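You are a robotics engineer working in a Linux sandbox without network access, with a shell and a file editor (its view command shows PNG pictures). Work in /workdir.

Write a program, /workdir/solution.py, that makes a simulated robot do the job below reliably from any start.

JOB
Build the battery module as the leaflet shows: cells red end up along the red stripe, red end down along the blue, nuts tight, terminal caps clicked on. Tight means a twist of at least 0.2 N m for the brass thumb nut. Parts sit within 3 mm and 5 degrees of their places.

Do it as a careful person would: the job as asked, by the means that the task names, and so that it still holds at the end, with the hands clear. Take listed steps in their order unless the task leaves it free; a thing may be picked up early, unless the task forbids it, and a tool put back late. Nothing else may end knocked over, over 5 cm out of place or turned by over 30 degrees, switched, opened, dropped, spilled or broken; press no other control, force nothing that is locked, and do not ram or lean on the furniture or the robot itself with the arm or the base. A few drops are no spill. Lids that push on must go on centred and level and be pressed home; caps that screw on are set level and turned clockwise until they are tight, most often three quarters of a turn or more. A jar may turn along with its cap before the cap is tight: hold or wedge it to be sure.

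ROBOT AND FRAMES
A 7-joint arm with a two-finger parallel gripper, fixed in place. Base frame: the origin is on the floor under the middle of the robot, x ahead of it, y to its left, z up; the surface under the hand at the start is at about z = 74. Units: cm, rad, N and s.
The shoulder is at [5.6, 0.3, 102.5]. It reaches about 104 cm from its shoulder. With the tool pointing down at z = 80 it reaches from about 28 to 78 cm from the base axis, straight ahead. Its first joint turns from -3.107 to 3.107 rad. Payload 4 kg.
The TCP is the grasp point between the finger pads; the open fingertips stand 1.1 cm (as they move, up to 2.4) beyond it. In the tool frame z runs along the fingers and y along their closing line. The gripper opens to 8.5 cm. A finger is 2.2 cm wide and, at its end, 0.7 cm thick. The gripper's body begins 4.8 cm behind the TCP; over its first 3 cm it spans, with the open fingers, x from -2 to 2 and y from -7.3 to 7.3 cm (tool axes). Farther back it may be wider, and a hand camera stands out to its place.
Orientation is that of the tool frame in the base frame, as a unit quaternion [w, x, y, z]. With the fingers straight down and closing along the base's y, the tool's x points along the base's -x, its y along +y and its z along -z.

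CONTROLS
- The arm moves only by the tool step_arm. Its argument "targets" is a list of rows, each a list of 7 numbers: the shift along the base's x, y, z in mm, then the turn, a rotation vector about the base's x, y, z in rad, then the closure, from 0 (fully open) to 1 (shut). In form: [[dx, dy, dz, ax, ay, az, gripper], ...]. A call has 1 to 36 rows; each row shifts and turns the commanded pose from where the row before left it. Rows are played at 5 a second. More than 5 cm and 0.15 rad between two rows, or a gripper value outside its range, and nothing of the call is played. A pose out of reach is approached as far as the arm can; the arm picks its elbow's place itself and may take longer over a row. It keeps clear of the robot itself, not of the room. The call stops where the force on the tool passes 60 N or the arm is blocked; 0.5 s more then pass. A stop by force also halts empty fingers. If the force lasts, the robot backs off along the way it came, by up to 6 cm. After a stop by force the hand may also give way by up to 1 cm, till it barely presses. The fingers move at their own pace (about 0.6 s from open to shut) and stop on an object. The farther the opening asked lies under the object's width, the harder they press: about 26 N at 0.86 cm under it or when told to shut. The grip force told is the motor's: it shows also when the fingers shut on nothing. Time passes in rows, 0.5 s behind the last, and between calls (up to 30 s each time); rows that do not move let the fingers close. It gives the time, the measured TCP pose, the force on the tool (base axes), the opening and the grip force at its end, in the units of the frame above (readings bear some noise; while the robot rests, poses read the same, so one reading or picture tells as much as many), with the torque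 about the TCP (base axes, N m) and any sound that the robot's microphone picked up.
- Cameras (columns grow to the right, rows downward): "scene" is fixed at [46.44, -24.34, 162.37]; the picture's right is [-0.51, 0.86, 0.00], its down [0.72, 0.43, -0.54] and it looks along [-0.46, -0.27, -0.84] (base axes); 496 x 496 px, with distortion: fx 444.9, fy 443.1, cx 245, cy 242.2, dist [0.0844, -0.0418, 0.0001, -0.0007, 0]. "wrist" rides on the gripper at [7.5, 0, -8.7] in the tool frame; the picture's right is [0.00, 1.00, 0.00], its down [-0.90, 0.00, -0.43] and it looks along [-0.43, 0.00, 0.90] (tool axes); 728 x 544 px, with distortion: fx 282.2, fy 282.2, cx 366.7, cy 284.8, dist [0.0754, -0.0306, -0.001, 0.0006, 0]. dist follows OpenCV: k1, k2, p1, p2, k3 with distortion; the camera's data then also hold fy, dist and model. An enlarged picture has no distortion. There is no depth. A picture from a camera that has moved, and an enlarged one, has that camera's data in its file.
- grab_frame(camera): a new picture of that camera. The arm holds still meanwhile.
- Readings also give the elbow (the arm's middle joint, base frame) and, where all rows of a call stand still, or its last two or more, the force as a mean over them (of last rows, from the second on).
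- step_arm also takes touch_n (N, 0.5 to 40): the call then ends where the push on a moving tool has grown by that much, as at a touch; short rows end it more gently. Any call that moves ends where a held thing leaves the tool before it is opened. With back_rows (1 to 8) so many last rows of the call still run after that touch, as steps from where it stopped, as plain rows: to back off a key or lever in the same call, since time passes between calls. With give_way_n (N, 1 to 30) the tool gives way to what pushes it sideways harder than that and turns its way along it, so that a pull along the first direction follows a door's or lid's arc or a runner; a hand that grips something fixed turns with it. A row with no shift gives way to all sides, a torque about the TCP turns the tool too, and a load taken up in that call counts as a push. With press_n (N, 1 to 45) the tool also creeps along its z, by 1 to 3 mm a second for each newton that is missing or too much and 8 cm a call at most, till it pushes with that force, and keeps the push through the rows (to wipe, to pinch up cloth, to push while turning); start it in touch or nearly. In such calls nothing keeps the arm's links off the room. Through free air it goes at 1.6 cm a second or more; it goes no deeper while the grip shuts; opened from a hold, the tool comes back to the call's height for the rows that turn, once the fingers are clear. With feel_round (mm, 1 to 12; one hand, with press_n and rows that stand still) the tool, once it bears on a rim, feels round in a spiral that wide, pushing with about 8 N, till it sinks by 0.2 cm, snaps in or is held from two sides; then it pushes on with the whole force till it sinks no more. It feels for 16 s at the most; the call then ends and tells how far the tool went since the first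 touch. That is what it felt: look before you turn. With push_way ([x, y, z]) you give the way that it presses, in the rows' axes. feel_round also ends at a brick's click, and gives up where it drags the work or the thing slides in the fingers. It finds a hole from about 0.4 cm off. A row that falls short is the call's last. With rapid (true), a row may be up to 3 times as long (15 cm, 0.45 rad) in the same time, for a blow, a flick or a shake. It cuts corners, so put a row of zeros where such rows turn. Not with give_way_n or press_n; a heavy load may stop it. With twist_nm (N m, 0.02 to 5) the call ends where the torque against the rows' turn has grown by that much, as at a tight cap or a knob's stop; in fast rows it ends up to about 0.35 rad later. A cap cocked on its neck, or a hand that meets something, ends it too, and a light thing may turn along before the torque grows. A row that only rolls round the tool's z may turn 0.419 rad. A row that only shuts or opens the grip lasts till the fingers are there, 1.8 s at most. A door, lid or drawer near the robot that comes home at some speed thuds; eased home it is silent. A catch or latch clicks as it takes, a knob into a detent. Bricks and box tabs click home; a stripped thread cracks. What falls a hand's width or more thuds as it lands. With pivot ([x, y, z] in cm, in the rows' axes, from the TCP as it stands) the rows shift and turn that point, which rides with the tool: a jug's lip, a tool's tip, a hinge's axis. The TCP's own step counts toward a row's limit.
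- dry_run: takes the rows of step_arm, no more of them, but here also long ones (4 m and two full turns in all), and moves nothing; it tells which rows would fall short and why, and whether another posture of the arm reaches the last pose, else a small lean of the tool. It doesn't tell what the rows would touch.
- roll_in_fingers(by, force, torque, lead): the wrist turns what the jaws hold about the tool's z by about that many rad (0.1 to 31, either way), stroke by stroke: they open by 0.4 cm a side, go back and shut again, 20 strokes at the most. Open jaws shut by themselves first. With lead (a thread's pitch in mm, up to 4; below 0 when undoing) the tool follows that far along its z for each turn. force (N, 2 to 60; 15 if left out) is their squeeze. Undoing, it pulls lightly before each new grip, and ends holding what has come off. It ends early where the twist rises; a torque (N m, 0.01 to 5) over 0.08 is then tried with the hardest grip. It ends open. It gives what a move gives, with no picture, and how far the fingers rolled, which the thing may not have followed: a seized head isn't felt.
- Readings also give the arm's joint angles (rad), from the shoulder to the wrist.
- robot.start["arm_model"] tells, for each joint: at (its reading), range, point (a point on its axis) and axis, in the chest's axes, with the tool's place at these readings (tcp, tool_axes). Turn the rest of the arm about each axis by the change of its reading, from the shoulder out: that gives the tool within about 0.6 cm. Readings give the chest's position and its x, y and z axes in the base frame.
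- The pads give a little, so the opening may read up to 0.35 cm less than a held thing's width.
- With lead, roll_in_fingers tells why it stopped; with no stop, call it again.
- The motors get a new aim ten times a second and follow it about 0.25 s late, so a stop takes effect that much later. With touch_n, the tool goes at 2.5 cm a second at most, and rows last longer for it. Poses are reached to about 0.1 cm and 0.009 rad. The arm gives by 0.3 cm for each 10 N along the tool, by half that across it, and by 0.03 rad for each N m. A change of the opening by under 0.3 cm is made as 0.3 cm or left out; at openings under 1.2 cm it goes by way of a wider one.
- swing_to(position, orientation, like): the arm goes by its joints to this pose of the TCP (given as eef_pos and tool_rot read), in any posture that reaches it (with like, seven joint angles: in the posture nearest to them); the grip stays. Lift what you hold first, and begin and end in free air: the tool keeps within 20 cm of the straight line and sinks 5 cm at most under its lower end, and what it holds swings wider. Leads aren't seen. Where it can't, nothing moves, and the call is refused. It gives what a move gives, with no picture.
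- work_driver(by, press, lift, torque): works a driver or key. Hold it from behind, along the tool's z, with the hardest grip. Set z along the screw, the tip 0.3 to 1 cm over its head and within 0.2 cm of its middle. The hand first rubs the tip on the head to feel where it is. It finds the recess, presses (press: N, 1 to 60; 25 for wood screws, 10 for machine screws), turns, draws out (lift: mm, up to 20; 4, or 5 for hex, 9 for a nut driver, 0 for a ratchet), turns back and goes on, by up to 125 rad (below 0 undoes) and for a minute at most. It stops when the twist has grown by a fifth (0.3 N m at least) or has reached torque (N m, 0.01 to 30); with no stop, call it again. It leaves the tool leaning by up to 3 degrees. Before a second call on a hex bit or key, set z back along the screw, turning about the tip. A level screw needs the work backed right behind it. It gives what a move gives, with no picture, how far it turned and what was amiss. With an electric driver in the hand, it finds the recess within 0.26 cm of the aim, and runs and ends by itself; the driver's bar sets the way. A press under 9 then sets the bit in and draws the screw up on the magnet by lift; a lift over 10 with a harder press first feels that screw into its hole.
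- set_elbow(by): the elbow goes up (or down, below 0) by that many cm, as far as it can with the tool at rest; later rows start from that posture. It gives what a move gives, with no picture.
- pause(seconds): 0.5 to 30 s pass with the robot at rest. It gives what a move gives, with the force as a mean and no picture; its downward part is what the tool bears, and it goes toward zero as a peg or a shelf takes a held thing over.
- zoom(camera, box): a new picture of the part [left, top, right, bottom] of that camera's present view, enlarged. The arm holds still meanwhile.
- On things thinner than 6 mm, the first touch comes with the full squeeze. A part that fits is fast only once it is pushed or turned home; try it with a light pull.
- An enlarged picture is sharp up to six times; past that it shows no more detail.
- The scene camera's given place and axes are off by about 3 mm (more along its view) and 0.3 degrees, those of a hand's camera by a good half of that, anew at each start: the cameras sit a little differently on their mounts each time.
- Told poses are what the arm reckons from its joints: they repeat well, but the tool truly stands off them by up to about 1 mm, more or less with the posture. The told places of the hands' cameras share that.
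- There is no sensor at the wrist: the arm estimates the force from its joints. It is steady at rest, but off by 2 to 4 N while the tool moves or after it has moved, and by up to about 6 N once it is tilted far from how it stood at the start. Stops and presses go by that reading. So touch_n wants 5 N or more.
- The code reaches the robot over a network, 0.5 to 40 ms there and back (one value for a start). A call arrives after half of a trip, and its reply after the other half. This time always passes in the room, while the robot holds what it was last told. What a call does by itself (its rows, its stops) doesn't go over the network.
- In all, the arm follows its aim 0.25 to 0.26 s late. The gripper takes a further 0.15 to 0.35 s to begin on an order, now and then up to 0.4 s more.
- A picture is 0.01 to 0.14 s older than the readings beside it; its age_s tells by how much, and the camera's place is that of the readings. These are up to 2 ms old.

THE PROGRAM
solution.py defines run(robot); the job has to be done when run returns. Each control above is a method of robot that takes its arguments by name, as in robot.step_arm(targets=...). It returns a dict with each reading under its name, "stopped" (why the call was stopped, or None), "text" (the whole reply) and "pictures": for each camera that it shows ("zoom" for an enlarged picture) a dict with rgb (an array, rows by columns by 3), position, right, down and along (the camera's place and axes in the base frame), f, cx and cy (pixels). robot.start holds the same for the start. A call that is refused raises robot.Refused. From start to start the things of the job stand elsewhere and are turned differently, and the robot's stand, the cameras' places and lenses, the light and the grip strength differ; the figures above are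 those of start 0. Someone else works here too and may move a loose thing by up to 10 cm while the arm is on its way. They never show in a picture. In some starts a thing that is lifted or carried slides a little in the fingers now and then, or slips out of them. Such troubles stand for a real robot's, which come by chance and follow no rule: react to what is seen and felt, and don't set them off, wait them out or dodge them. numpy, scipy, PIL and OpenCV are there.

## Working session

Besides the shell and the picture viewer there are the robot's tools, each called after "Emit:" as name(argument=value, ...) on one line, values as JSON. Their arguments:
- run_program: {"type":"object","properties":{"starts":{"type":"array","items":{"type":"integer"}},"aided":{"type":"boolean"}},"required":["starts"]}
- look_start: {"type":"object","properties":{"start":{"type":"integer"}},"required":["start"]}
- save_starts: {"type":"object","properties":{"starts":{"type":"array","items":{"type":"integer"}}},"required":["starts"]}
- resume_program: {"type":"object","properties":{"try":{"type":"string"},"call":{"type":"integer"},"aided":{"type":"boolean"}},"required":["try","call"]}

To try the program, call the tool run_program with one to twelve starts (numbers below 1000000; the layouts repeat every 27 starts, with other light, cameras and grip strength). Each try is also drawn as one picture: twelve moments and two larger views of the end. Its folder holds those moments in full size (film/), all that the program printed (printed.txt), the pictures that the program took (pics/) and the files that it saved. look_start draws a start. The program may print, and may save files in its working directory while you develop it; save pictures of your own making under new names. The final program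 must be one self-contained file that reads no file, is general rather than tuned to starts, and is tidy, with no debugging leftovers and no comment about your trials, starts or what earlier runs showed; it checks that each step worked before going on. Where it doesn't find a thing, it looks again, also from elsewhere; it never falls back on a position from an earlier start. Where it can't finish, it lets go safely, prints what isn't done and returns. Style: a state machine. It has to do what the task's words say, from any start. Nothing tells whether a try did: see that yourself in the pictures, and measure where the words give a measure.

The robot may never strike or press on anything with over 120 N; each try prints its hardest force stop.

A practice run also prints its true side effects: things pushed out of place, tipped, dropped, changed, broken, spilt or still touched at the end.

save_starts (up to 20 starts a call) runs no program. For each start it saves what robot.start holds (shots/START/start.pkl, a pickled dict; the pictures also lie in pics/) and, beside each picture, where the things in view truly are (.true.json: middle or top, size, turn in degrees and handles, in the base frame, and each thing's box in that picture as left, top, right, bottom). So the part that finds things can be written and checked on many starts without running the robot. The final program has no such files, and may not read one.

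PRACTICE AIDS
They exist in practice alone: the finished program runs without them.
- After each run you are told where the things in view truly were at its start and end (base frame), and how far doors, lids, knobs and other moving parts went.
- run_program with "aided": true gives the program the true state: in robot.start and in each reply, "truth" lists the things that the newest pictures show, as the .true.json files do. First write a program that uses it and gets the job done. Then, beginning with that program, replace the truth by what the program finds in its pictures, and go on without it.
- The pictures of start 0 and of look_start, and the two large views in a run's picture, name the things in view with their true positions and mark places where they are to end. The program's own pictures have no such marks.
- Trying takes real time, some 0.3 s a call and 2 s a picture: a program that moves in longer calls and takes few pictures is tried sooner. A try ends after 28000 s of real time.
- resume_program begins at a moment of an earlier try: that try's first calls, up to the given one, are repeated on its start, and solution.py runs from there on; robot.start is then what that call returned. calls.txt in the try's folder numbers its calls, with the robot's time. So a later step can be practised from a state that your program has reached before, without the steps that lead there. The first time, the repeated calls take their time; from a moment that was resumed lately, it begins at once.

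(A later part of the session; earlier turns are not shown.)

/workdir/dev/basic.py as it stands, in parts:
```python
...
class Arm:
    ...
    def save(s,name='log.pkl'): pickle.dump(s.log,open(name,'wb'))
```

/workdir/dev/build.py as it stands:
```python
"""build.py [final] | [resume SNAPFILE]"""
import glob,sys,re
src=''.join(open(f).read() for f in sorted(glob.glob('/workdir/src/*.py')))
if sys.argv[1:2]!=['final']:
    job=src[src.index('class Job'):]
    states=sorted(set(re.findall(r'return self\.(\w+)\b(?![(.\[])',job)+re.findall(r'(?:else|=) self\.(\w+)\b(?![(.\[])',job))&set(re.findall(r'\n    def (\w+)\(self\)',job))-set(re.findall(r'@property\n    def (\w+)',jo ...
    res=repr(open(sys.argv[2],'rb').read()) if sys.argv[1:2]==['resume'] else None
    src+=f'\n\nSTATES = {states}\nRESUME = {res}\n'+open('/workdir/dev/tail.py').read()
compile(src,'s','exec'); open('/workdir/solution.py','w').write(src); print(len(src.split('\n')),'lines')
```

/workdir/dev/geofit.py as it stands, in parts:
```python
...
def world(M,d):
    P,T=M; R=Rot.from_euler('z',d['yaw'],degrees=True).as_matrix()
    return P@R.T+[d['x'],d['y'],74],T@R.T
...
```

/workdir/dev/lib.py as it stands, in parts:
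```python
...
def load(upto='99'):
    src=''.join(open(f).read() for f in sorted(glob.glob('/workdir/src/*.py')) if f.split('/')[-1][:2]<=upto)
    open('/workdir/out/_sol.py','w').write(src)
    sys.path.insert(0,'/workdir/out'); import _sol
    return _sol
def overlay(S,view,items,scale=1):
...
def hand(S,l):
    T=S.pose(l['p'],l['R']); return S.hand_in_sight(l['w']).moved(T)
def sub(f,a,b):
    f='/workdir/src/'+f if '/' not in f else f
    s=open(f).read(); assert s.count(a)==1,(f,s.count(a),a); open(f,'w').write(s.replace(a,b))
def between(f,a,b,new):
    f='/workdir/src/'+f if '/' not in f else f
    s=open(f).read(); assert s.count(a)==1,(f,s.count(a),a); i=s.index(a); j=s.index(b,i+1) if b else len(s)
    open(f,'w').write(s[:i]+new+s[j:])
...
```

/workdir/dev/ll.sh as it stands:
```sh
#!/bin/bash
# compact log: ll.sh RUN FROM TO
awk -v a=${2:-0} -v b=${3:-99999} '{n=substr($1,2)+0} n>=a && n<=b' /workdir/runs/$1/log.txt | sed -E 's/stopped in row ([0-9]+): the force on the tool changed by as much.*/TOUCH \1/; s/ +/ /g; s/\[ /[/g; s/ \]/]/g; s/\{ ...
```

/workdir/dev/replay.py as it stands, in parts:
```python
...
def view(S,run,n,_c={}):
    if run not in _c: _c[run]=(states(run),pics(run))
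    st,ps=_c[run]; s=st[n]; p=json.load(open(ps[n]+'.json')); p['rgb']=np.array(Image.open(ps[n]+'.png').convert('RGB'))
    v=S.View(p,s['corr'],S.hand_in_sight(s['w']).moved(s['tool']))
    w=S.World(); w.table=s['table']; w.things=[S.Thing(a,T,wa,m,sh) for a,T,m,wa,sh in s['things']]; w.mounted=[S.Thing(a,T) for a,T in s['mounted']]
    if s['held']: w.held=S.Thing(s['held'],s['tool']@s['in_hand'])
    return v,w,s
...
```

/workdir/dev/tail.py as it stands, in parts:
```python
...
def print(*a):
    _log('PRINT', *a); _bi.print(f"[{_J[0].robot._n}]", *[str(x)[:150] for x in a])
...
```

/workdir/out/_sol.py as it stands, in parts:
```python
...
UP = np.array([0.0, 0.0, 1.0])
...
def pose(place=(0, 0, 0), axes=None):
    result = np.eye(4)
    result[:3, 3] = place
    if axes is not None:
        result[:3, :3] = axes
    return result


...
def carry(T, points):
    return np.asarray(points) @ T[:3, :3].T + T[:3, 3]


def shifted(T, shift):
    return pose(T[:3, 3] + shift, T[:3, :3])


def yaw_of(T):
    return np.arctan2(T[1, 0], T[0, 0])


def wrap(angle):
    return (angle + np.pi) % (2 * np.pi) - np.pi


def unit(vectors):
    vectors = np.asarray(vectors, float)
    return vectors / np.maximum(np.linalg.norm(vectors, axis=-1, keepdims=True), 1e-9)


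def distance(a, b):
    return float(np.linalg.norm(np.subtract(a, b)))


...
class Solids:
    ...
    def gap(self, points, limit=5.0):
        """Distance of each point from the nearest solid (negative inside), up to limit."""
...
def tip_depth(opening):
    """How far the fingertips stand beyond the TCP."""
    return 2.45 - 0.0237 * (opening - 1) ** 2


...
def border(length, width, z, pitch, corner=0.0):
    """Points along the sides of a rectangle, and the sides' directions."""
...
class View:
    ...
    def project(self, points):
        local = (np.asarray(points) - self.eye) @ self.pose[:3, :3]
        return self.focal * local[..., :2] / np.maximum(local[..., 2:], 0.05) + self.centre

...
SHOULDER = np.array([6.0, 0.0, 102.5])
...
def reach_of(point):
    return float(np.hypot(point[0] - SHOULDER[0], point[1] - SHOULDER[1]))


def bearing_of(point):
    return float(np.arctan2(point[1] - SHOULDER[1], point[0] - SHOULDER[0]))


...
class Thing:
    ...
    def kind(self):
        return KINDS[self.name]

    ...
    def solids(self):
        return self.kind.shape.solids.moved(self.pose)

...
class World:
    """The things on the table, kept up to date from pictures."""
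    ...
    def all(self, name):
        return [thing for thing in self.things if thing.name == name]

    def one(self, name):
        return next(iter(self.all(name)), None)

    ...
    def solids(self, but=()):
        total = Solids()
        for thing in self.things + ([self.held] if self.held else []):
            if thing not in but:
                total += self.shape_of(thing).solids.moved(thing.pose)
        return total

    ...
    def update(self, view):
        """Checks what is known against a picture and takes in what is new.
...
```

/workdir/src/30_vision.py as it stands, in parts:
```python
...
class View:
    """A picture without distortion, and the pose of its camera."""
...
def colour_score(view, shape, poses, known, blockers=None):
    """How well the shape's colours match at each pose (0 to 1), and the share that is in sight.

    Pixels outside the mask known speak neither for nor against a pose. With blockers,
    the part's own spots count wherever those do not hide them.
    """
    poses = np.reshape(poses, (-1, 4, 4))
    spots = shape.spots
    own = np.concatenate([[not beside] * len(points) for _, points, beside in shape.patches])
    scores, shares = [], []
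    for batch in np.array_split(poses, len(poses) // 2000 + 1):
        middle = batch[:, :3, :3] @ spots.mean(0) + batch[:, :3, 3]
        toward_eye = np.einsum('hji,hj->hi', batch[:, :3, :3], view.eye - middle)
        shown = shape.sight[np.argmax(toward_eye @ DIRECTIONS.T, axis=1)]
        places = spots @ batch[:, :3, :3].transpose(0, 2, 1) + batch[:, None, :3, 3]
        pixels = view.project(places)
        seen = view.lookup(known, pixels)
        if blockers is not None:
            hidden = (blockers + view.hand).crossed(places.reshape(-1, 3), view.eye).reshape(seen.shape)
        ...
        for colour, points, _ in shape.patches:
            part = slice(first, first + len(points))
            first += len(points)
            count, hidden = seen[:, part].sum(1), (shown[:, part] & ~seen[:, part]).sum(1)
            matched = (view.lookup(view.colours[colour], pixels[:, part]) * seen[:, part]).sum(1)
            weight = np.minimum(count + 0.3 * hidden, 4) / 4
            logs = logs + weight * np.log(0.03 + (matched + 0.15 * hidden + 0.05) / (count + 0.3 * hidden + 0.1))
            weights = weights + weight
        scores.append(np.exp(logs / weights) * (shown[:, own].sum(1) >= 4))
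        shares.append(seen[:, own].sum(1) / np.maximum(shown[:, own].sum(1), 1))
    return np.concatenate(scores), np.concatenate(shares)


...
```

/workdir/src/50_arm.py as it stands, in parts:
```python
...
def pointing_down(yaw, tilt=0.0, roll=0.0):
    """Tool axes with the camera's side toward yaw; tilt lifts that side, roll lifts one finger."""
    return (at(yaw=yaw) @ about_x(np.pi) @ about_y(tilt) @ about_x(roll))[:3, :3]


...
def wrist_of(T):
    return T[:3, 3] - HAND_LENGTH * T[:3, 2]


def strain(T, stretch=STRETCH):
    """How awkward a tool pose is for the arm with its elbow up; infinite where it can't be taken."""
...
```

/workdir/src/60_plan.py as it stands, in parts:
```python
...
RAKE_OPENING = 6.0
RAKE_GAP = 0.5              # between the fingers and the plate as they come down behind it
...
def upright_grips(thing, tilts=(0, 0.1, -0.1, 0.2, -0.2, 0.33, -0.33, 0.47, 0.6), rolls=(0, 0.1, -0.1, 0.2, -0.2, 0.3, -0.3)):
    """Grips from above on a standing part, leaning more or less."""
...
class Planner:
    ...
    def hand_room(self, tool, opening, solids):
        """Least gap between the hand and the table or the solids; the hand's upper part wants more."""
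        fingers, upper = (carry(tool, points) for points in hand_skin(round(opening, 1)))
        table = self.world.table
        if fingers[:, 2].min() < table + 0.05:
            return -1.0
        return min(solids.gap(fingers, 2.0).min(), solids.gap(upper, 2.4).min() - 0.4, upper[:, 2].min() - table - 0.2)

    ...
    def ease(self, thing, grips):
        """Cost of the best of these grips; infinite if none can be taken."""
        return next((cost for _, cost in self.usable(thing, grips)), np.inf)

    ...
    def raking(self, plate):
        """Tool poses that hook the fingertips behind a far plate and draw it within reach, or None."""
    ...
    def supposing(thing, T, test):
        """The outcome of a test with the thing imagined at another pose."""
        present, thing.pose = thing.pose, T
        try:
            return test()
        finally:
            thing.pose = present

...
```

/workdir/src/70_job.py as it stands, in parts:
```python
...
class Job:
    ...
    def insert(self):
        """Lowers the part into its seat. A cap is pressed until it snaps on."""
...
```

View /workdir/out/m.png

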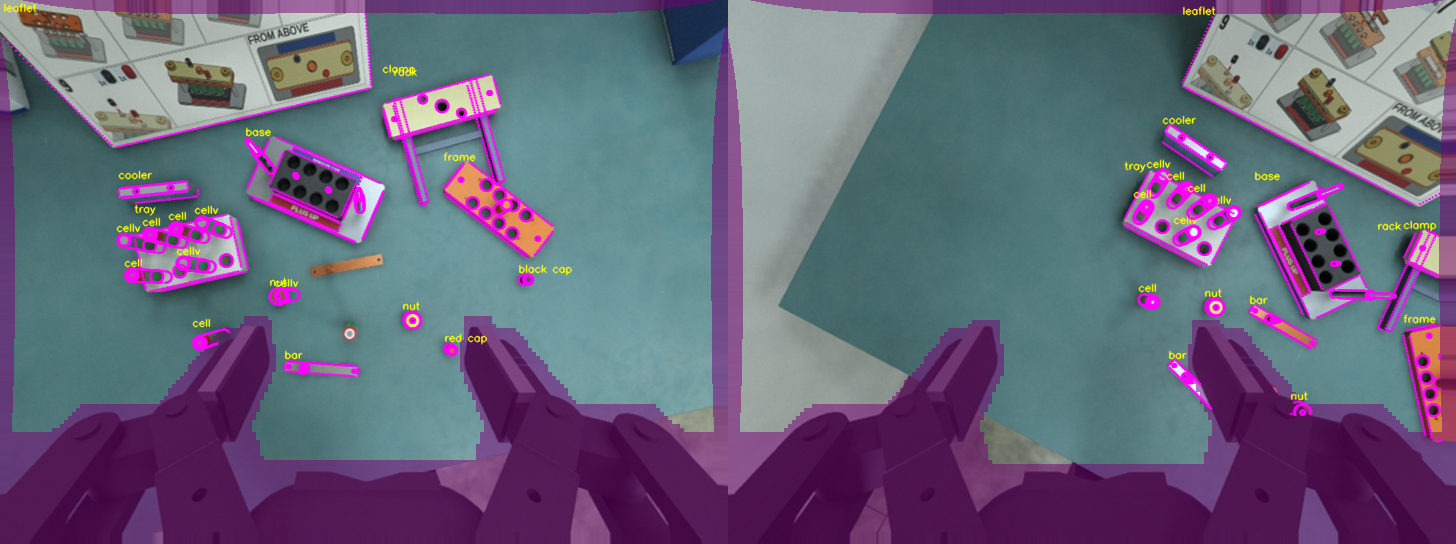

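```bash
cd /workdir && python - <<'E'
import sys; sys.path.insert(0,'dev')
from lib import *
sub('30_vision.py',"""    scores, shares = [], []
    for batch""","""    telling = own & np.concatenate([['not ' not in colour] * len(points) for colour, points, _ in shape.patches])
    scores, shares = [], []
    for batch""")
sub('30_vision.py',"""        scores.append(np.exp(logs / weights) * (shown[:, own].sum(1) >= 4))
        shares.append(seen[:, own].sum(1) / np.maximum(shown[:, own].sum(1), 1))""","""        scores.append(np.exp(logs / weights) * (shown[:, telling].sum(1) >= 4))
        shares.append(seen[:, telling].sum(1) / np.maximum(shown[:, telling].sum(1), 4))""")
E
python dev/t_survey.py 0 2 3 7 9 10 2>&1 | tail -40
cat > dev/t_rake.py <<'E'
import sys; sys.path.insert(0,'/workdir/dev')
from lib import *
S=load()
for s in sys.argv[1:]:
    L=pickle.load(open(f'/workdir/runs/008_start{s}/log.pkl','rb'))
    W=S.World()
    for i in (1,3): W.update(S.View(L[i]['pic'],hand=hand(S,L[i])))
    P=S.Planner(W,None); plate=W.one('clamp')
    print(s,'clamp',plate.pose[:3,3].round(1),'R',S.reach_of(plate.pose[:3,3]),'yaw rel',np.degrees(S.wrap(S.yaw_of(plate.pose)-S.bearing_of(plate.pose[:3,3]))),'ease',P.ease(plate,S.upright_grips(plate)))
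    outward = plate.pose[:3, 1] * np.sign(plate.pose[:2, 1] @ (plate.pose[:2, 3] - S.SHOULDER[:2])); outward=S.unit(outward*(1,1,0))
    others=W.solids(but=[plate])
    for tilt in (0.2,0.3, 0.4, 0.5, 0.6, 0.7, 0.8):
        axes = S.pointing_down(np.arctan2(outward[1], outward[0]), tilt)
        corner = plate.pose[:3, 3] + outward * (2.7 + 0.65 * np.tan(tilt) + S.RAKE_GAP) + S.UP * 0.15
        hook = S.pose(corner - axes @ (-1.1, 0, S.tip_depth(S.RAKE_OPENING)), axes)
        print('  ',tilt,round(S.distance(S.wrist_of(hook),S.SHOULDER),1),S.strain(hook),S.strain(S.shifted(hook,S.UP*4)),P.hand_room(hook,S.RAKE_OPENING,others),{t.name:round(P.hand_room(hook,S.RAKE_OPENING,t.solids),2) for t in W.things if t is not plate and P.hand_room(hook,S.RAKE_OPENING,t.solids)<.5})
    for draw in range(0,10):
        nearer=S.shifted(plate.pose,-outward*draw); pts=S.carry(nearer,S.border(17.6,5.4,.6,.6)[0])
        print('   draw',draw,{t.name:round(t.solids.gap(pts).min(),2) for t in W.things if t is not plate and t.solids.gap(pts).min()<1.5},P.supposing(plate,nearer,lambda:P.ease(plate,S.upright_grips(plate))))
E
python dev/t_rake.py 10 2
```

```text
0 1 1.9 {'cell': 4}
0 3 1.4 {}
    ['ni 0.09', 'co 0.90']
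2 1 1.6 {'cell': 5, 'rack': 1}
2 3 1.6 {}
    ['ni 0.09', 'co 0.87', 'red cap: d1.03 yaw0 tilt0/0']
3 1 2.1 {'bar': 1}
3 3 1.2 {}
    ['ni 0.06', 'co 0.95']
7 1 1.9 {'cell': 1, 'bar': 1}
7 3 1.4 {}
    ['ni 0.10', 'bar: d0.20 yaw180 tilt0/0', 'co 0.47']
9 1 1.9 {'bar': 1}
9 3 1.2 {}
    ['ni 0.10', 'co 0.89']
10 1 1.8 {'cell': 3, 'cooler': 1, 'nut': 1}
10 3 1.5 {}
    ['cooler: d0.79 yaw-0 tilt0/0', 'ni 0.07', 'co 0.90']
10 clamp [ 30.7 -82.9  75.7] R 86.50204611605595 yaw rel 127.30671341986383 ease inf
   0.2 85.0 inf inf 1.7152245467717129 {}
   0.3 82.5 inf inf 1.701561849079969 {}
   0.4 80.2 inf inf 1.6838702850102 {}
   0.5 77.9 inf inf 1.6631570610731043 {}
   0.6 75.9 inf inf 1.640963939631344 {}
   0.7 74.0 inf inf 1.6197832884033578 {}
   0.8 72.4 inf inf 1.6038609567313502 {}
   draw 0 {'rack': np.float64(1.08)} inf
   draw 1 {'rack': np.float64(1.08)} inf
   draw 2 {'rack': np.float64(1.08)} 4.34789025864433
   draw 3 {'rack': np.float64(1.08)} 4.074595136569337
   draw 4 {'rack': np.float64(1.08)} 3.7899457020467864
   draw 5 {'rack': np.float64(1.08)} 3.138112089479933
   draw 6 {'rack': np.float64(1.08)} 2.8339712162513764
   draw 7 {'frame': np.float64(0.81), 'rack': np.float64(1.08)} 2.94328891717824
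   draw 8 {'frame': np.float64(-0.16), 'rack': np.float64(1.08)} 3.23069349292642
   draw 9 {'frame': np.float64(-0.36), 'rack': np.float64(1.08)} 4.505433996564955
2 clamp [ 36.  -77.4  74.7] R 83.02008132251656 yaw rel 105.88892729725457 ease inf
   0.2 81.1 inf inf 1.1675440189167507 {}
   0.3 78.1 inf inf 1.1630063508084756 {}
   0.4 75.1 inf inf 1.15865512617031 {}
   0.5 72.3 inf inf 1.155859665433273 {}
   0.6 69.7 0.01401399492894876 0.012474431908195588 1.1566442044121417 {}
   0.7 67.3 0.028550328951512906 0.023947849719017377 1.1641453800533403 {}
   0.8 65.2 0.2369203780143006 0.11741282404330815 1.1766064089246084 {}
   draw 0 {'rack': np.float64(0.08)} inf
   draw 1 {'rack': np.float64(0.08)} inf
   draw 2 {'rack': np.float64(0.08)} inf
   draw 3 {'frame': np.float64(0.59), 'rack': np.float64(0.08)} inf
   draw 4 {'frame': np.float64(-0.17), 'rack': np.float64(0.08)} inf
   draw 5 {'frame': np.float64(-0.17), 'rack': np.float64(0.08)} inf
   draw 6 {'frame': np.float64(-0.16), 'rack': np.float64(0.08)} inf
   draw 7 {'frame': np.float64(-0.16), 'rack': np.float64(0.08)} inf
   draw 8 {'frame': np.float64(-0.16), 'rack': np.float64(0.08)} inf
   draw 9 {'frame': np.float64(-0.16), 'rack': np.float64(0.08)} 3.9386727783699413
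```

```bash
cd /workdir && python - <<'E'
import sys; sys.path.insert(0,'dev')
from lib import *
between('60_plan.py',"    def raking(self, plate):","    @staticmethod\n    def supposing",'''    def raking(self, plate):
        """Tool poses that hook the fingertips behind a far plate and draw it within reach, or None."""
        outward = plate.pose[:3, 1] * np.sign(plate.pose[:2, 1] @ (plate.pose[:2, 3] - SHOULDER[:2]))
        outward = unit(outward * (1, 1, 0))
        rack = self.world.one('rack')
        others, obstacles = self.world.solids(but=[plate]), self.world.solids(but=[plate, rack])
        draws = []
        for draw in np.arange(1.0, 12.0):
            nearer = shifted(plate.pose, -outward * draw)
            falls_off = rack and plate.pose[2, 3] > self.world.table + 0.6 and (rack.middle - nearer[:3, 3]) @ outward > 6
            if falls_off or obstacles.gap(carry(nearer, border(17.6, 5.4, 0.6, 0.6)[0])).min() < 0.5:
                break
            ease = self.supposing(plate, nearer, lambda: self.ease(plate, upright_grips(plate)))
            draws.append((max(ease, 1.2), draw if np.isfinite(ease) else -draw))
        for tilt in np.arange(0.3, 1.15, 0.05) if draws else ():
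            axes = pointing_down(np.arctan2(outward[1], outward[0]), tilt)
            corner = plate.pose[:3, 3] + outward * (2.7 + 0.65 * np.tan(tilt) + RAKE_GAP) + UP * 0.15
            hook = pose(corner - axes @ (-1.1, 0, tip_depth(RAKE_OPENING)), axes)
            if max(strain(hook), strain(shifted(hook, UP * 4))) < 0.6 and self.hand_room(hook, RAKE_OPENING, others) > 0.1:
                return hook, shifted(hook, -outward * (abs(min(draws)[1]) + RAKE_GAP))
        return None

''')
E
grep -n "def middle" -A3 src/40_world.py; for s in 0 9 10 2 3 7; do python dev/mock.py $s 2>&1 | tail -4; done
```

```text
40:    def middle(self):
41-        return carry(self.pose, self.kind.shape.solids.poses[0, :3, 3])
42-
43-
[399] The module is built.
0 calls 399 sim 492 cpu 31
[375] The module is built.
9 calls 375 sim 453 cpu 21
[395] The module is built.
10 calls 395 sim 475 cpu 27
[396] The module is built.
2 calls 396 sim 477 cpu 29
[377] The module is built.
3 calls 377 sim 469 cpu 22
[378] The module is built.
7 calls 378 sim 469 cpu 23
```

```bash
cd /workdir && python dev/build.py
```

```text
2275 lines
```

Emit:
run_program(starts=[9,7,3,0,10,2])

```text
start 9: the program ran to its end; ended at 1106 s after 505 calls; force stops 0; side effects: none; picture: runs/012_start9/film.png
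truly, at the start (base frame, cm): module base middle [0.2, -62.3, 79.0], turned 144.0 degrees; cooling plate middle [23.9, -67.1, 75.3], turned -6.0 degrees; upper cell frame middle [-27.2, -53.1, 75.6], turned 130.0 degrees; clamp plate middle [-21.6, -70.4, 75.6], turned -177.0 degrees; round battery cell middle [26.4, -54.2, 77.6], turned -180.0 degrees; round battery cell middle [19.6, -43.3, 77.2], turned -55.0 degrees; round battery cell middle [19.2, -54.3, 77.6], turned -180.0 degrees; round battery cell middle [-0.6, -40.0, 77.2], turned -83.0 degrees; round battery cell middle [26.4, -59.0, 77.6], turned -180.0 degrees; round battery cell middle [22.8, -59.0, 77.6], turned -180.0 degrees; round battery cell middle [19.2, -59.1, 77.6], turned -180.0 degrees; round battery cell middle [15.6, -59.1, 77.6], turned -180.0 degrees; nickel bus bar middle [5.6, -34.7, 75.3], turned -17.0 degrees; copper bus bar middle [-1.9, -49.7, 75.3], turned 178.0 degrees; red terminal cap middle [-14.9, -33.3, 74.8], turned -73.0 degrees; black terminal cap middle [-28.9, -41.4, 74.8], turned -74.0 degrees
truly, at the end (base frame, cm): module base middle [0.2, -62.3, 79.0], turned 144.0 degrees; upper cell frame middle [0.2, -62.3, 82.6], turned 144.0 degrees; clamp plate middle [0.2, -62.3, 82.7], turned -36.0 degrees; round battery cell middle [2.3, -66.1, 78.7], turned 27.0 degrees; round battery cell middle [-4.0, -61.5, 78.7], turned -162.0 degrees; round battery cell middle [0.2, -64.5, 78.7], turned 173.0 degrees; round battery cell middle [-1.9, -63.0, 78.7], turned 143.0 degrees; nickel bus bar middle [1.3, -60.9, 83.3], turned 144.0 degrees; copper bus bar middle [-0.9, -63.8, 83.3], turned 144.0 degrees; red terminal cap middle [-0.8, -59.4, 84.4], turned -35.0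 degrees; black terminal cap middle [1.2, -65.4, 84.3], turned -65.0 degrees; brass thumb nut middle [-5.9, -57.8, 83.8], turned 8.0 degrees; brass thumb nut middle [6.3, -66.8, 83.8], turned 160.0 degrees; battery module leaflet middle [9.2, -85.9, 87.3], turned -179.0 degrees; graded cell holder middle [21.0, -56.6, 75.2], turned -180.0 degrees; plate rest middle [-21.9, -65.4, 74.6], turned -177.0 degrees
[330] Setback in align: the part has shifted in the fingers
[350] Setback in align: the part has shifted in the fingers
[370] Setback in align: the part has shifted in the fingers
[393] Setback in align: the part has shifted in the fingers
[412] Setback in align: the part has shifted in the fingers
[506] The module is built.

start 7: the program ran to its end; ended at 1332 s after 1153 calls; force stops 0; side effects: none; picture: runs/012_start7/film.png
truly, at the start (base frame, cm): module base middle [65.3, -14.7, 79.0], turned -161.0 degrees; cooling plate middle [54.9, 7.7, 75.3], turned 89.0 degrees; upper cell frame middle [59.8, -40.8, 76.6], turned 55.0 degrees; clamp plate middle [72.1, -36.3, 75.6], turned -86.0 degrees; round battery cell middle [64.5, 22.2, 77.6], turned -114.0 degrees; round battery cell middle [63.0, 18.9, 77.6], turned -114.0 degrees; round battery cell middle [61.5, 15.6, 77.6], turned -114.0 degrees; round battery cell middle [50.2, 10.7, 77.2], turned 38.0 degrees; round battery cell middle [68.8, 20.2, 77.6], turned -114.0 degrees; round battery cell middle [67.4, 16.9, 77.6], turned -114.0 degrees; round battery cell middle [65.9, 13.6, 77.6], turned -114.0 degrees; round battery cell middle [64.4, 10.3, 77.6], turned -114.0 degrees; nickel bus bar middle [43.0, -44.1, 75.3], turned 47.0 degrees; copper bus bar middle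 [44.2, -5.1, 75.3], turned -67.0 degrees; red terminal cap middle [60.8, -26.7, 74.8], turned -97.0 degrees; black terminal cap middle [41.2, -13.5, 74.8], turned 153.0 degrees
truly, at the end (base frame, cm): module base middle [65.3, -14.7, 79.0], turned -161.0 degrees; upper cell frame middle [65.3, -14.7, 82.6], turned 19.0 degrees; clamp plate middle [65.3, -14.7, 82.7], turned 19.0 degrees; round battery cell middle [61.0, -14.3, 78.7], turned -162.0 degrees; round battery cell middle [63.5, -13.4, 78.7], turned -101.0 degrees; round battery cell middle [67.1, -16.0, 78.7], turned -131.0 degrees; round battery cell middle [69.5, -15.1, 78.7], turned -3.0 degrees; round battery cell middle [62.2, -17.6, 78.7], turned -161.0 degrees; round battery cell middle [65.9, -12.6, 78.7], turned -161.0 degrees; round battery cell middle [68.4, -11.7, 78.7], turned -109.0 degrees; round battery cell middle [64.7, -16.8, 78.7], turned -161.0 degrees; nickel bus bar middle [64.7, -13.0, 83.3], turned -161.0 degrees; copper bus bar middle [65.9, -16.4, 83.3], turned -161.0 degrees; red terminal cap middle [60.8, -26.7, 74.8], turned -97.0 degrees; black terminal cap middle [41.2, -13.5, 74.8], turned 153.0 degrees; brass thumb nut middle [58.1, -17.1, 84.0], turned -175.0 degrees
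[134] Setback in take: stopped in row 5: the held thing left the tool; the commanded pose is now the measured one
[1154] Not done: second nut, tightening of the second nut, tightening of the first nut, red cap, black cap

start 3: the program ran to its end; ended at 680 s after 473 calls; force stops 0; side effects: none; picture: runs/012_start3/film.png
truly, at the start (base frame, cm): module base middle [48.4, -46.5, 79.0], turned 42.0 degrees; cooling plate middle [58.0, -50.6, 75.3], turned 35.0 degrees; upper cell frame middle [11.0, -51.8, 75.6], turned -46.0 degrees; clamp plate middle [32.8, -73.7, 75.6], turned -143.0 degrees; round battery cell middle [69.3, -27.3, 77.6], turned -121.0 degrees; round battery cell middle [67.5, -30.4, 77.6], turned -121.0 degrees; round battery cell middle [65.6, -33.5, 77.6], turned -121.0 degrees; round battery cell middle [46.8, -26.3, 77.2], turned -150.0 degrees; round battery cell middle [73.4, -29.7, 77.6], turned -121.0 degrees; round battery cell middle [71.6, -32.8, 77.6], turned -121.0 degrees; round battery cell middle [69.8, -35.9, 77.6], turned -121.0 degrees; round battery cell middle [68.0, -39.0, 77.6], turned -121.0 degrees; nickel bus bar middle [25.2, -36.8, 75.3], turned 49.0 degrees; copper bus bar middle [28.0, -44.5, 75.3], turned 35.0 degrees; red terminal cap middle [34.8, -46.4, 74.8], turned 60.0 degrees; black terminal cap middle [40.4, -42.5, 74.8], turned -79.0 degrees
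truly, at the end (base frame, cm): module base middle [48.4, -46.5, 79.0], turned 42.0 degrees; cooling plate middle [48.4, -46.4, 78.9], turned 42.0 degrees; upper cell frame middle [11.0, -51.8, 75.6], turned -46.0 degrees; clamp plate middle [32.8, -73.7, 75.6], turned -143.0 degrees; round battery cell middle [44.1, -28.2, 77.2], turned -76.0 degrees; round battery cell middle [46.8, -50.4, 78.7], turned 72.0 degrees; round battery cell middle [44.4, -47.7, 78.7], turned 71.0 degrees; round battery cell middle [50.2, -42.5, 78.7], turned -83.0 degrees; round battery cell middle [46.3, -46.0, 78.7], turned 87.0 degrees; round battery cell middle [71.6, -32.8, 77.6], turned -120.0 degrees; round battery cell middle [69.8, -35.9, 77.6], turned -120.0 degrees; round battery cell middle [48.2, -44.3, 78.7], turned -4.0 degrees; nickel bus bar middle [25.2, -36.8, 75.3], turned 49.0 degrees; copper bus bar middle [28.0, -44.5, 75.3], turned 35.0 degrees; red terminal cap middle [34.8, -46.4, 74.8], turned 60.0 degrees; black terminal cap middle [40.4, -42.5, 74.8], turned -79.0 degrees
[196] Setback in insert: the part does not go in
[233] Setback in insert: the part does not go in
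[270] Setback in insert: the part does not go in
[312] Setback in insert: the part does not go in
[351] Setback in insert: the part does not go in
[388] Setback in insert: the part does not go in
[425] Setback in insert: the part does not go in
[464] Setback in insert: the part does not go in
[474] Not done: cell 2 on the red side, cell 3 on the red side, cell 4 on the red side, upper frame, copper bus bar, nickel bus bar, clamp plate, first nut,

start 0: the program ran to its end; ended at 827 s after 430 calls; force stops 0; side effects: none; picture: runs/012_start0/film.png
truly, at the start (base frame, cm): module base middle [4.5, -67.5, 79.0], turned 171.0 degrees; cooling plate middle [6.6, -32.9, 75.3], turned 136.0 degrees; upper cell frame middle [-28.4, -57.6, 76.6], turned 14.0 degrees; clamp plate middle [-22.8, -67.8, 75.6], turned -170.0 degrees; round battery cell middle [32.5, -59.8, 77.6], turned -163.0 degrees; round battery cell middle [29.1, -60.8, 77.6], turned -163.0 degrees; round battery cell middle [25.7, -61.9, 77.6], turned -163.0 degrees; round battery cell middle [20.0, -48.4, 77.2], turned -67.0 degrees; round battery cell middle [33.9, -64.4, 77.6], turned -163.0 degrees; round battery cell middle [30.5, -65.4, 77.6], turned -163.0 degrees; round battery cell middle [27.0, -66.5, 77.6], turned -163.0 degrees; round battery cell middle [23.6, -67.5, 77.6], turned -163.0 degrees; nickel bus bar middle [-1.5, -41.9, 75.3], turned 6.0 degrees; copper bus bar middle [-12.9, -54.7, 75.3], turned -89.0 degrees; red terminal cap middle [-15.7, -29.3, 74.8], turned 151.0 degrees; black terminal cap middle [7.9, -51.7, 74.8], turned 145.0 degrees
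truly, at the end (base frame, cm): module base middle [6.5, -64.5, 79.0], turned 171.0 degrees; upper cell frame middle [6.5, -64.5, 82.6], turned -10.0 degrees; clamp plate middle [6.5, -64.5, 82.7], turned -9.0 degrees; round battery cell middle [5.5, -62.5, 78.7], turned -160.0 degrees; round battery cell middle [3.0, -62.1, 78.7], turned -159.0 degrees; round battery cell middle [10.6, -63.4, 78.7], turned -152.0 degrees; round battery cell middle [8.1, -63.0, 78.7], turned -175.0 degrees; nickel bus bar middle [6.8, -62.8, 83.3], turned 170.0 degrees; copper bus bar middle [6.2, -66.3, 83.3], turned 171.0 degrees; red terminal cap middle [-15.7, -29.3, 74.8], turned 151.0 degrees; black terminal cap middle [7.9, -51.7, 74.8], turned 145.0 degrees; brass thumb nut middle [-1.0, -63.3, 83.9], turned -66.0 degrees; brass thumb nut middle [-4.3, -57.7, 74.7], turned 166.0 degrees; plate rest middle [-23.7, -62.9, 74.6], turned -170.0 degrees; battery module leaflet middle [7.0, -87.2, 87.3], turned -177.0 degrees; graded cell holder middle [28.1, -63.7, 75.2], turned -163.0 degrees
[220] Setback in take: stopped in row 4: the held thing left the tool; the commanded pose is now the measured one
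[342] Setback in take: the part is not between the fingers
[350] Setback in take: the part is not between the fingers
[358] Setback in take: the part is not between the fingers
[366] Setback in take: the part is not between the fingers
[374] Setback in take: the part is not between the fingers
[382] Setback in take: the part is not between the fingers
[390] Setback in take: the part is not between the fingers
[398] Setback in take: the part is not between the fingers
[406] Setback in take: the part is not between the fingers
[414] Setback in take: the part is not between the fingers
[422] Setback in take: the part is not between the fingers
[430] Setback in take: the part is not between the fingers
[431] Not done: second nut, tightening of the second nut, tightening of the first nut, red cap, black cap

start 10: the program ran to its end; ended at 1042 s after 432 calls; force stops 0; side effects: none; picture: runs/012_start10/film.png
truly, at the start (base frame, cm): module base middle [44.0, -60.0, 79.0], turned 78.0 degrees; cooling plate middle [73.6, -37.4, 75.3], turned 124.0 degrees; upper cell frame middle [18.6, -72.9, 76.3], turned -113.0 degrees; clamp plate middle [30.6, -82.7, 75.6], turned -126.0 degrees; round battery cell middle [61.0, -37.6, 77.6], turned -156.0 degrees; round battery cell middle [57.7, -39.1, 77.6], turned -156.0 degrees; round battery cell middle [54.4, -40.6, 77.6], turned -156.0 degrees; round battery cell middle [35.7, -40.0, 77.2], turned -180.0 degrees; round battery cell middle [62.9, -42.0, 77.6], turned -156.0 degrees; round battery cell middle [59.7, -43.4, 77.6], turned -156.0 degrees; round battery cell middle [56.4, -44.9, 77.6], turned -156.0 degrees; round battery cell middle [53.1, -46.4, 77.6], turned -156.0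 degrees; nickel bus bar middle [3.8, -67.5, 75.3], turned 0.0 degrees; copper bus bar middle [8.9, -56.4, 75.3], turned -173.0 degrees; red terminal cap middle [21.9, -42.1, 74.8], turned -29.0 degrees; black terminal cap middle [36.4, -45.8, 74.8], turned -147.0 degrees
truly, at the end (base frame, cm): module base middle [40.4, -55.9, 79.0], turned 44.0 degrees; upper cell frame middle [40.4, -55.9, 82.6], turned -136.0 degrees; clamp plate middle [40.4, -55.9, 82.7], turned -136.0 degrees; round battery cell middle [40.1, -53.7, 78.7], turned -166.0 degrees; round battery cell middle [36.3, -57.3, 78.7], turned -54.0 degrees; round battery cell middle [38.2, -55.5, 78.7], turned 74.0 degrees; round battery cell middle [42.0, -51.9, 78.7], turned -137.0 degrees; copper bus bar middle [39.1, -54.6, 83.3], turned 44.0 degrees; red terminal cap middle [43.5, -55.4, 84.3], turned 0.0 degrees; black terminal cap middle [37.2, -56.4, 84.3], turned -103.0 degrees; brass thumb nut middle [45.9, -50.6, 83.8], turned 120.0 degrees; brass thumb nut middle [34.9, -61.1, 83.8], turned -170.0 degrees; graded cell holder middle [57.0, -42.0, 75.2], turned -156.0 degrees; plate rest middle [26.6, -79.7, 74.6], turned -126.0 degrees; battery module leaflet middle [64.6, -73.0, 87.3], turned -138.0 degrees
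[433] The module is built.

start 2: the program ran to its end; ended at 122 s after 81 calls; force stops 0; side effects: none; picture: runs/012_start2/film.png
truly, at the start (base frame, cm): module base middle [45.2, -59.0, 79.0], turned 153.0 degrees; cooling plate middle [62.1, -39.8, 75.3], turned -14.0 degrees; upper cell frame middle [30.0, -70.1, 76.8], turned -143.0 degrees; clamp plate middle [35.7, -77.7, 75.6], turned -143.0 degrees; round battery cell middle [55.5, -21.6, 77.6], turned -116.0 degrees; round battery cell middle [53.9, -24.9, 77.6], turned -116.0 degrees; round battery cell middle [52.4, -28.1, 77.6], turned -116.0 degrees; round battery cell middle [28.2, -39.8, 77.2], turned 66.0 degrees; round battery cell middle [59.8, -23.7, 77.6], turned -116.0 degrees; round battery cell middle [58.3, -27.0, 77.6], turned -116.0 degrees; round battery cell middle [56.7, -30.2, 77.6], turned -116.0 degrees; round battery cell middle [55.2, -33.5, 77.6], turned -116.0 degrees; nickel bus bar middle [21.9, -33.9, 75.3], turned 173.0 degrees; copper bus bar middle [24.5, -58.3, 75.3], turned -152.0 degrees; red terminal cap middle [11.3, -73.7, 74.8], turned -152.0 degrees; black terminal cap middle [33.1, -45.9, 74.8], turned -116.0 degrees
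truly, at the end (base frame, cm): module base middle [45.2, -59.0, 79.0], turned 153.0 degrees; cooling plate middle [62.1, -39.8, 75.3], turned -14.0 degrees; upper cell frame middle [30.0, -70.1, 76.8], turned -143.0 degrees; clamp plate middle [35.7, -77.7, 75.6], turned -143.0 degrees; round battery cell middle [55.5, -21.6, 77.6], turned -116.0 degrees; round battery cell middle [53.9, -24.9, 77.6], turned -116.0 degrees; round battery cell middle [52.4, -28.1, 77.6], turned -116.0 degrees; round battery cell middle [28.2, -39.8, 77.2], turned 66.0 degrees; round battery cell middle [59.8, -23.7, 77.6], turned -116.0 degrees; round battery cell middle [58.3, -27.0, 77.6], turned -116.0 degrees; round battery cell middle [56.7, -30.2, 77.6], turned -116.0 degrees; round battery cell middle [55.2, -33.5, 77.6], turned -116.0 degrees; nickel bus bar middle [21.9, -33.9, 75.3], turned 173.0 degrees; copper bus bar middle [24.5, -58.3, 75.3], turned -152.0 degrees; red terminal cap middle [11.3, -73.7, 74.8], turned -152.0 degrees; black terminal cap middle [33.1, -45.9, 74.8], turned -116.0 degrees
[12] Setback in move_base: the part is not between the fingers
[18] Setback in move_base: the part is not between the fingers
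[24] Setback in move_base: the part is not between the fingers
[30] Setback in move_base: the part is not between the fingers
[36] Setback in move_base: the part is not between the fingers
[42] Setback in move_base: the part is not between the fingers
[48] Setback in move_base: the part is not between the fingers
[54] Setback in move_base: the part is not between the fingers
[60] Setback in move_base: the part is not between the fingers
[66] Setback in move_base: the part is not between the fingers
[72] Setback in move_base: the part is not between the fingers
[78] Setback in move_base: the part is not between the fingers
[82] Not done: the whole module
```

```bash
cd /workdir
dev/ll.sh 012_start9 315 345
```

```text
[315 621s] update 315 0.5s
[315 621s] fit 315 module sup 0.72 sh 0.99 d [-0.007 -0.009 0.009] r [-0. 0. 0.003] at [0.233 -62.441 74.009]
[315 621s] fit 315 nut sup 0.90 sh 1.00 d [-0.008 0.033 0.129] r [0.001 -0.002 0.] at [-5.877 -57.882 83.24]
[315 621s] STATE choose second nut
[315 621s] STATE take second nut
[316 621s] 7r [-4.087 18.531 -4.513] p [-9.95, -39.23, 84.77] F [0.4, -0.1, -0.6] w 8.51 
[317 624s] update 317 0.2s
[317 624s] STATE take second nut
[318 624s] 4r [-0.069 -0.011 -3.646] p [-10.07, -39.22, 81.12] F [-0.3, 1.5, -0.8] w 3.99 
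[319 626s] 9r [0.016 -0.011 -4.49] T9 p [-10.07, -39.24, 76.59] F [1.4, 0.8, 1.5] w 3.99 
[320 629s] fit 320 nut sup 0.87 sh 1.00 d [0.02 0.023 -0.] r [-0. 0. 0.] at [-10.017 -39.219 74.]
[321 629s] 1r [0.02 0.023 0.] p [-10.06, -39.26, 76.6] F [1.4, 0.8, 1.5] w 3.99 
[322 630s] 2r [0. 0. 0.] p [-10.08, -39.24, 76.59] F [-0.6, 2.1, -0.1] w 2.51 
[323 631s] 3r [0. 0. 3.5] p [-10.03, -39.27, 80.12] F [-1.0, 0.8, -1.5] w 2.51 
[323 632s] STATE bring second nut
[324 632s] 16r [16.398 -27.754 7.67] p [6.33, -66.99, 87.79] F [0.3, 1.0, -0.7] w 2.51 
[325 636s] fit 325 nut sup 0.86 sh 0.93 d [-0. -0.05 0.076] r [0. -0.001 -0.] at [6.35 -66.927 85.124]
[325 636s] fit 325 nut sup 0.86 sh 0.93 d [-0.073 -0.051 0.159] r [0. -0.038 0.] at [6.286 -66.842 85.041]
[325 636s] update 325 0.3s
[325 636s] STATE align second nut
[326 636s] 1r [-0.023 -0.04 -0.] p [6.35, -66.99, 87.79] F [-0.9, 0.0, -0.6] w 2.51 
[327 637s] 2r [-0.013 -0.025 -0.574] T9 p [6.35, -67.08, 87.19] F [0.8, 1.1, -0.3] w 2.51 
[328 638s] fit 328 nut sup 0.45 sh 0.94 d [-0.037 0.036 0.004] r [0. 0. 0.] at [6.294 -66.999 84.52]
[328 638s] fit 328 nut sup 0.50 sh 0.94 d [-0.131 0.035 0.139] r [0.001 -0.044 0.] at [6.212 -66.893 84.387]
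[328 638s] fit 328 nut sup 0.54 sh 0.94 d [-0.133 0.036 0.143] r [0.001 -0.347 -0.] at [6.209 -66.89 84.382]
[328 638s] fit 328 nut sup 0.54 sh 0.94 d [-0.133 0.036 0.143] r [0.001 0.253 0.] at [6.209 -66.889 84.383]
[328 638s] fit 328 nut sup 0.26 sh 0.94 d [-0.279 0.018 0.245] r [0.003 0.305 -0.003] at [6.602 -67.351 84.619]
[328 638s] fit 328 nut sup 0.48 sh 0.99 d [-0.628 -0.01 0.493] r [0.001 0.209 0.] at [5.749 -66.238 84.102]
[328 638s] fit 328 nut sup 0.19 sh 0.93 d [-0.174 -0.001 0.092] r [0.003 -0.029 -0.003] at [6.671 -67.406 84.749]
[328 638s] fit 328 nut sup 0.43 sh 0.98 d [-0.938 0.008 0.639] r [0. 0.185 0.] at [5.39 -65.814 84.11]
[328 638s] fit 328 module sup 0.77 sh 0.25 d [-0.009 0.086 -0.046] r [-0.002 0.002 0.002] at [0.231 -62.345 73.954]
[329 638s] 1r [0.087 0.118 -0.048] p [6.4, -66.93, 87.15] F [0.0, -0.2, -0.7] w 2.51 
[330 639s] fit 330 nut sup 0.42 sh 0.93 d [-0.016 -0.044 0.041] r [0. -0.002 0.] at [6.368 -66.808 84.439]
[330 639s] fit 330 nut sup 0.56 sh 0.93 d [-0.081 -0.045 0.127] r [0. -0.05 0.] at [6.301 -66.722 84.354]
[330 639s] fit 330 nut sup 0.57 sh 0.93 d [-0.084 -0.045 0.131] r [0. -0.348 -0.] at [6.3 -66.721 84.35]
[330 639s] fit 330 nut sup 0.58 sh 0.93 d [-0.082 -0.044 0.129] r [0. 0.248 0.] at [6.299 -66.72 84.352]
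[330 639s] fit 330 module sup 0.79 sh 0.26 d [0.027 0.122 -0.064] r [-0.002 0.003 0.002] at [0.267 -62.31 73.936]
[330 639s] PRINT Setback in align: the part has shifted in the fingers
[330 639s] STATE recover second nut
[331 639s] 1r [0. 0. 1.188] p [6.39, -66.95, 88.29] F [0.3, 1.3, -1.1] w 2.51 
[331 640s] STATE set_down second nut
[332 640s] 10r [-2.459 22.874 -8.512] p [3.96, -44.04, 79.8] F [-0.4, 0.3, -0.1] w 2.51 
[333 643s] fit 333 nut sup 0.86 sh 0.91 d [-0.004 -0.026 -0.002] r [0. 0. 0.] at [4.035 -43.979 76.995]
[333 643s] fit 333 nut sup 0.86 sh 0.91 d [-0.034 -0.026 0.04] r [0. -0.01 0.] at [4.036 -43.94 76.953]
[333 643s] update 333 0.2s
[334 643s] 1r [-0.037 -0.015 -2.299] p [3.88, -44.05, 77.47] F [-0.4, 1.0, -1.2] w 2.51 
[335 644s] 5r [0.016 -0.008 -0.883] T6 p [3.93, -44.11, 76.63] F [-0.2, -0.4, 1.1] w 2.51 
[336 645s] 2r [0. 0. 0.] p [3.9, -44.1, 76.62] F [-1.1, -0.2, -0.8] w 3.61 
[337 646s] 3r [0. 0. 8.238] p [3.92, -44.09, 84.9] F [0.5, -0.5, -1.2] w 3.61 
[338 648s] 2r [0. 0. 0.] p [3.93, -44.08, 84.9] F [0.7, -0.5, -1.2] w 8.51 
[339 649s] update 339 0.2s
[339 649s] STATE choose second nut
[339 649s] STATE take second nut
[340 649s] 4r [0.088 -0.122 -3.731] p [3.92, -44.2, 81.13] F [-0.1, 1.2, -0.7] w 4.03 
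[341 651s] 9r [0.042 -0. -4.495] T9 p [3.97, -44.15, 76.59] F [-0.2, 2.3, 0.6] w 4.03 
[342 653s] fit 342 nut sup 0.86 sh 1.00 d [-0.012 0.031 -0.] r [0. 0. 0.] at [3.994 -44.17 74.001]
[343 653s] 1r [-0.012 0.031 0.] p [3.99, -44.19, 76.66] F [-0.2, 2.1, 0.7] w 4.03 
[344 654s] 2r [0. 0. 0.] p [3.99, -44.19, 76.66] F [0.0, 2.2, 0.8] w 2.51 
[345 656s] 3r [0. 0. 3.5] p [4.01, -44.18, 80.17] F [0.1, -0.2, -0.6] w 2.51 
[345 657s] STATE bring second nut
```

View /workdir/runs/012_start10/film.png

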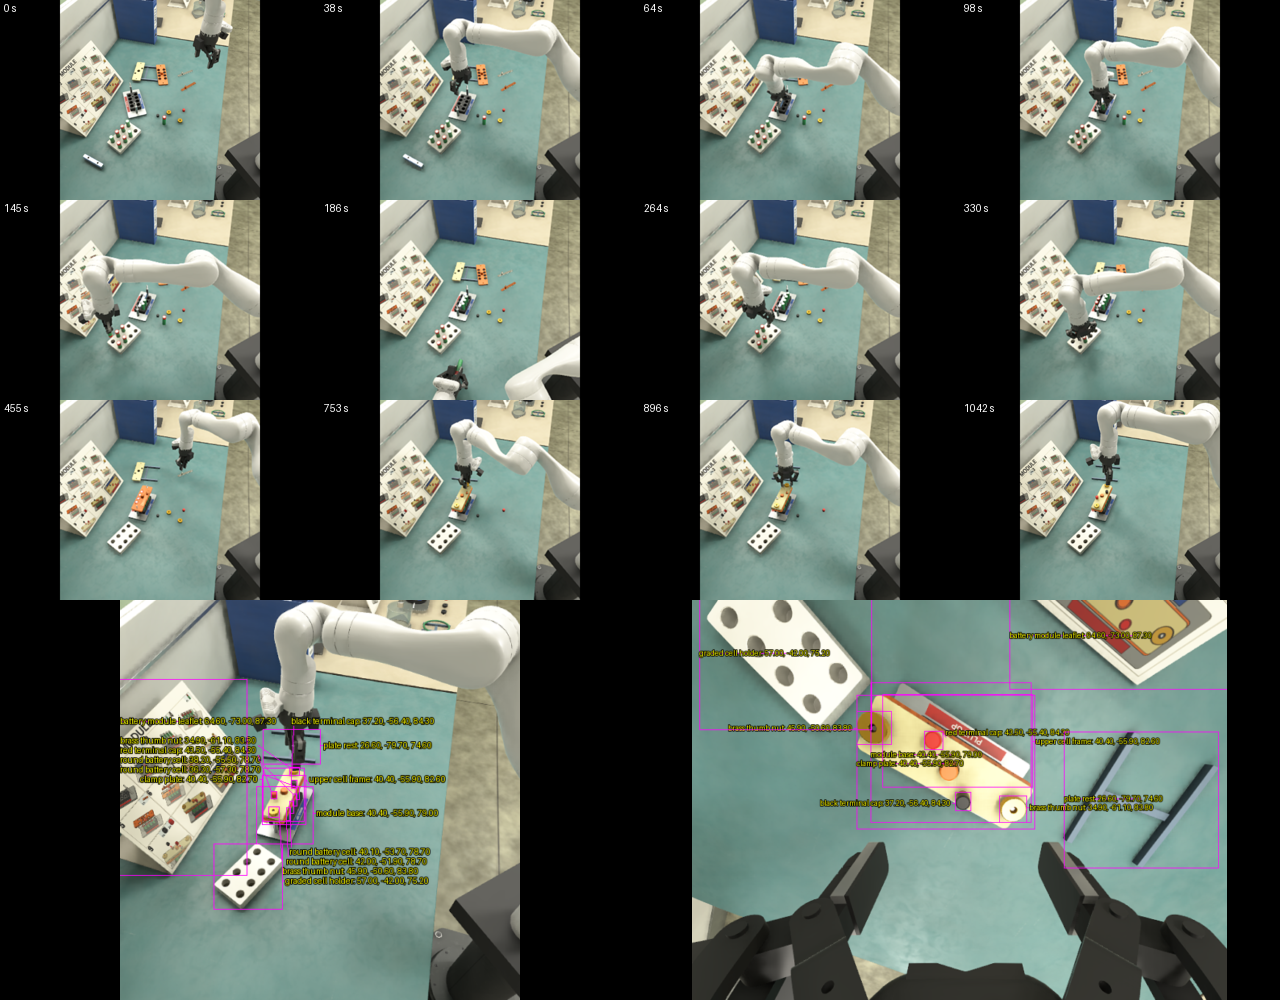

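```bash
cd /workdir && ls runs/012_start9/pics | sed -n 1,6p; python - <<'E'
import sys; sys.path.insert(0,'dev')
from lib import *; import replay
from PIL import Image
S=load(); ims=[]
for run,n in (('runs/012_start9',328),('runs/012_start9',325),('runs/012_start0',342)):
    v,w,s=replay.view(S,run,n)
    t=w.held or min(w.all('nut'),key=lambda t:S.distance(t.middle,s['tool'][:3,3]))
    c=v.project(t.middle); r=v.focal*2.2/S.distance(v.eye,t.middle)
    sc=300/r
    raw=cv2.resize(v.rgb.astype(np.uint8),None,fx=sc,fy=sc,interpolation=cv2.INTER_CUBIC)
    v._clear=np.ones_like(v.valid); ov=overlay(S,v,[('',t.kind.shape,t.pose)],sc)
    x,y=(c*sc).astype(int)
    pad=lambda im: np.pad(im,((300,300),(300,300),(0,0)))[y:y+600,x:x+600]
    ims.append(np.vstack([pad(raw),pad(ov)]))
Image.fromarray(np.hstack(ims)).save('out/m.png')
E
dev/ll.sh 012_start0 333 352
```

```text
000_scene.json
000_scene.png
000_wrist.json
000_wrist.png
005_wrist.json
005_wrist.png
[333 584s] roll_in_fingers {'by': 12.688, 'force': 15, 'lead': 1.0} p [-1.03, -63.26, 85.79] F [0.1, 1.1, -0.8] w 3.8 {'fingers rolled': 12.689, 'strokes': 6} 
[333 653s] STATE release first nut
[333 653s] left -0.01 in hand [0.003 0.077 2.692] [-0.001 0.001 -1.]
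[334 653s] 2r [0. 0. 0.] p [-1.03, -63.27, 85.79] F [0.0, 1.1, -0.8] w 3.8 
[334 654s] STATE verify first nut
[335 654s] 2r [0. 0. 3.51] p [-1.0, -63.27, 89.31] F [-0.7, -0.9, -1.0] w 3.8 
[336 655s] 2r [0. 0. 0.] p [-0.98, -63.28, 89.3] F [-0.7, -0.8, -1.0] w 8.52 
[337 656s] update 337 0.3s
[337 656s] fit 337 module sup 0.71 sh 0.99 d [-0.005 -0.006 0.004] r [0. -0. 0.003] at [6.488 -64.516 74.004]
[337 656s] fit 337 nut sup 0.86 sh 1.00 d [-0.009 0.035 0.136] r [0. 0.001 0.] at [-1.021 -63.249 83.239]
[337 656s] STATE choose second nut
[337 656s] STATE take second nut
[338 656s] 11r [-3.39 5.666 -4.505] p [-4.4, -57.69, 84.86] F [0.4, 0.4, -1.5] w 8.52 
[339 663s] update 339 0.2s
[339 663s] STATE take second nut
[340 663s] 4r [-0.049 0.013 -3.593] p [-4.44, -57.62, 81.18] F [-0.4, 0.4, -0.1] w 3.96 
[341 668s] 9r [-0.006 -0.006 -4.471] T9 p [-4.46, -57.63, 76.7] F [-0.1, -0.1, -0.7] w 3.96 
[342 670s] fit 342 nut sup 0.00 sh 0.00 d [-0. -0. 0.] r [0. 0. 0.] at [-4.321 -57.762 74.]
[342 670s] PRINT Setback in take: the part is not between the fingers
[342 670s] STATE recover second nut
[343 670s] 4r [0. 0. 11.104] p [-4.45, -57.61, 87.78] F [1.1, 1.0, -1.5] w 3.96 
[344 671s] 2r [0. 0. 0.] p [-4.45, -57.63, 87.83] F [1.0, -0.5, -1.6] w 8.48 
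[345 673s] update 345 0.3s
[345 673s] STATE choose second nut
[345 673s] STATE take second nut
[346 673s] 1r [0.041 0.065 -3.01] p [-4.38, -57.48, 84.78] F [-0.2, 0.1, 0.1] w 8.48 
[347 677s] update 347 0.2s
[347 677s] STATE take second nut
[348 677s] 4r [-0.024 -0.038 -3.553] p [-4.4, -57.56, 81.19] F [-0.2, 0.9, -0.4] w 4.04 
[349 681s] 9r [-0.01 0.002 -4.476] T9 p [-4.43, -57.59, 76.75] F [0.5, 0.3, -0.7] w 4.04 
[350 684s] fit 350 nut sup 0.00 sh 0.00 d [0. 0. 0.] r [0. 0. 0.] at [-4.289 -57.686 74.]
[350 684s] PRINT Setback in take: the part is not between the fingers
[350 684s] STATE recover second nut
[351 684s] 4r [0. 0. 11.092] p [-4.43, -57.54, 87.81] F [-1.1, 0.9, -0.3] w 4.04 
[352 685s] 2r [0. 0. 0.] p [-4.44, -57.57, 87.84] F [-1.1, 0.5, -0.1] w 8.48 
```

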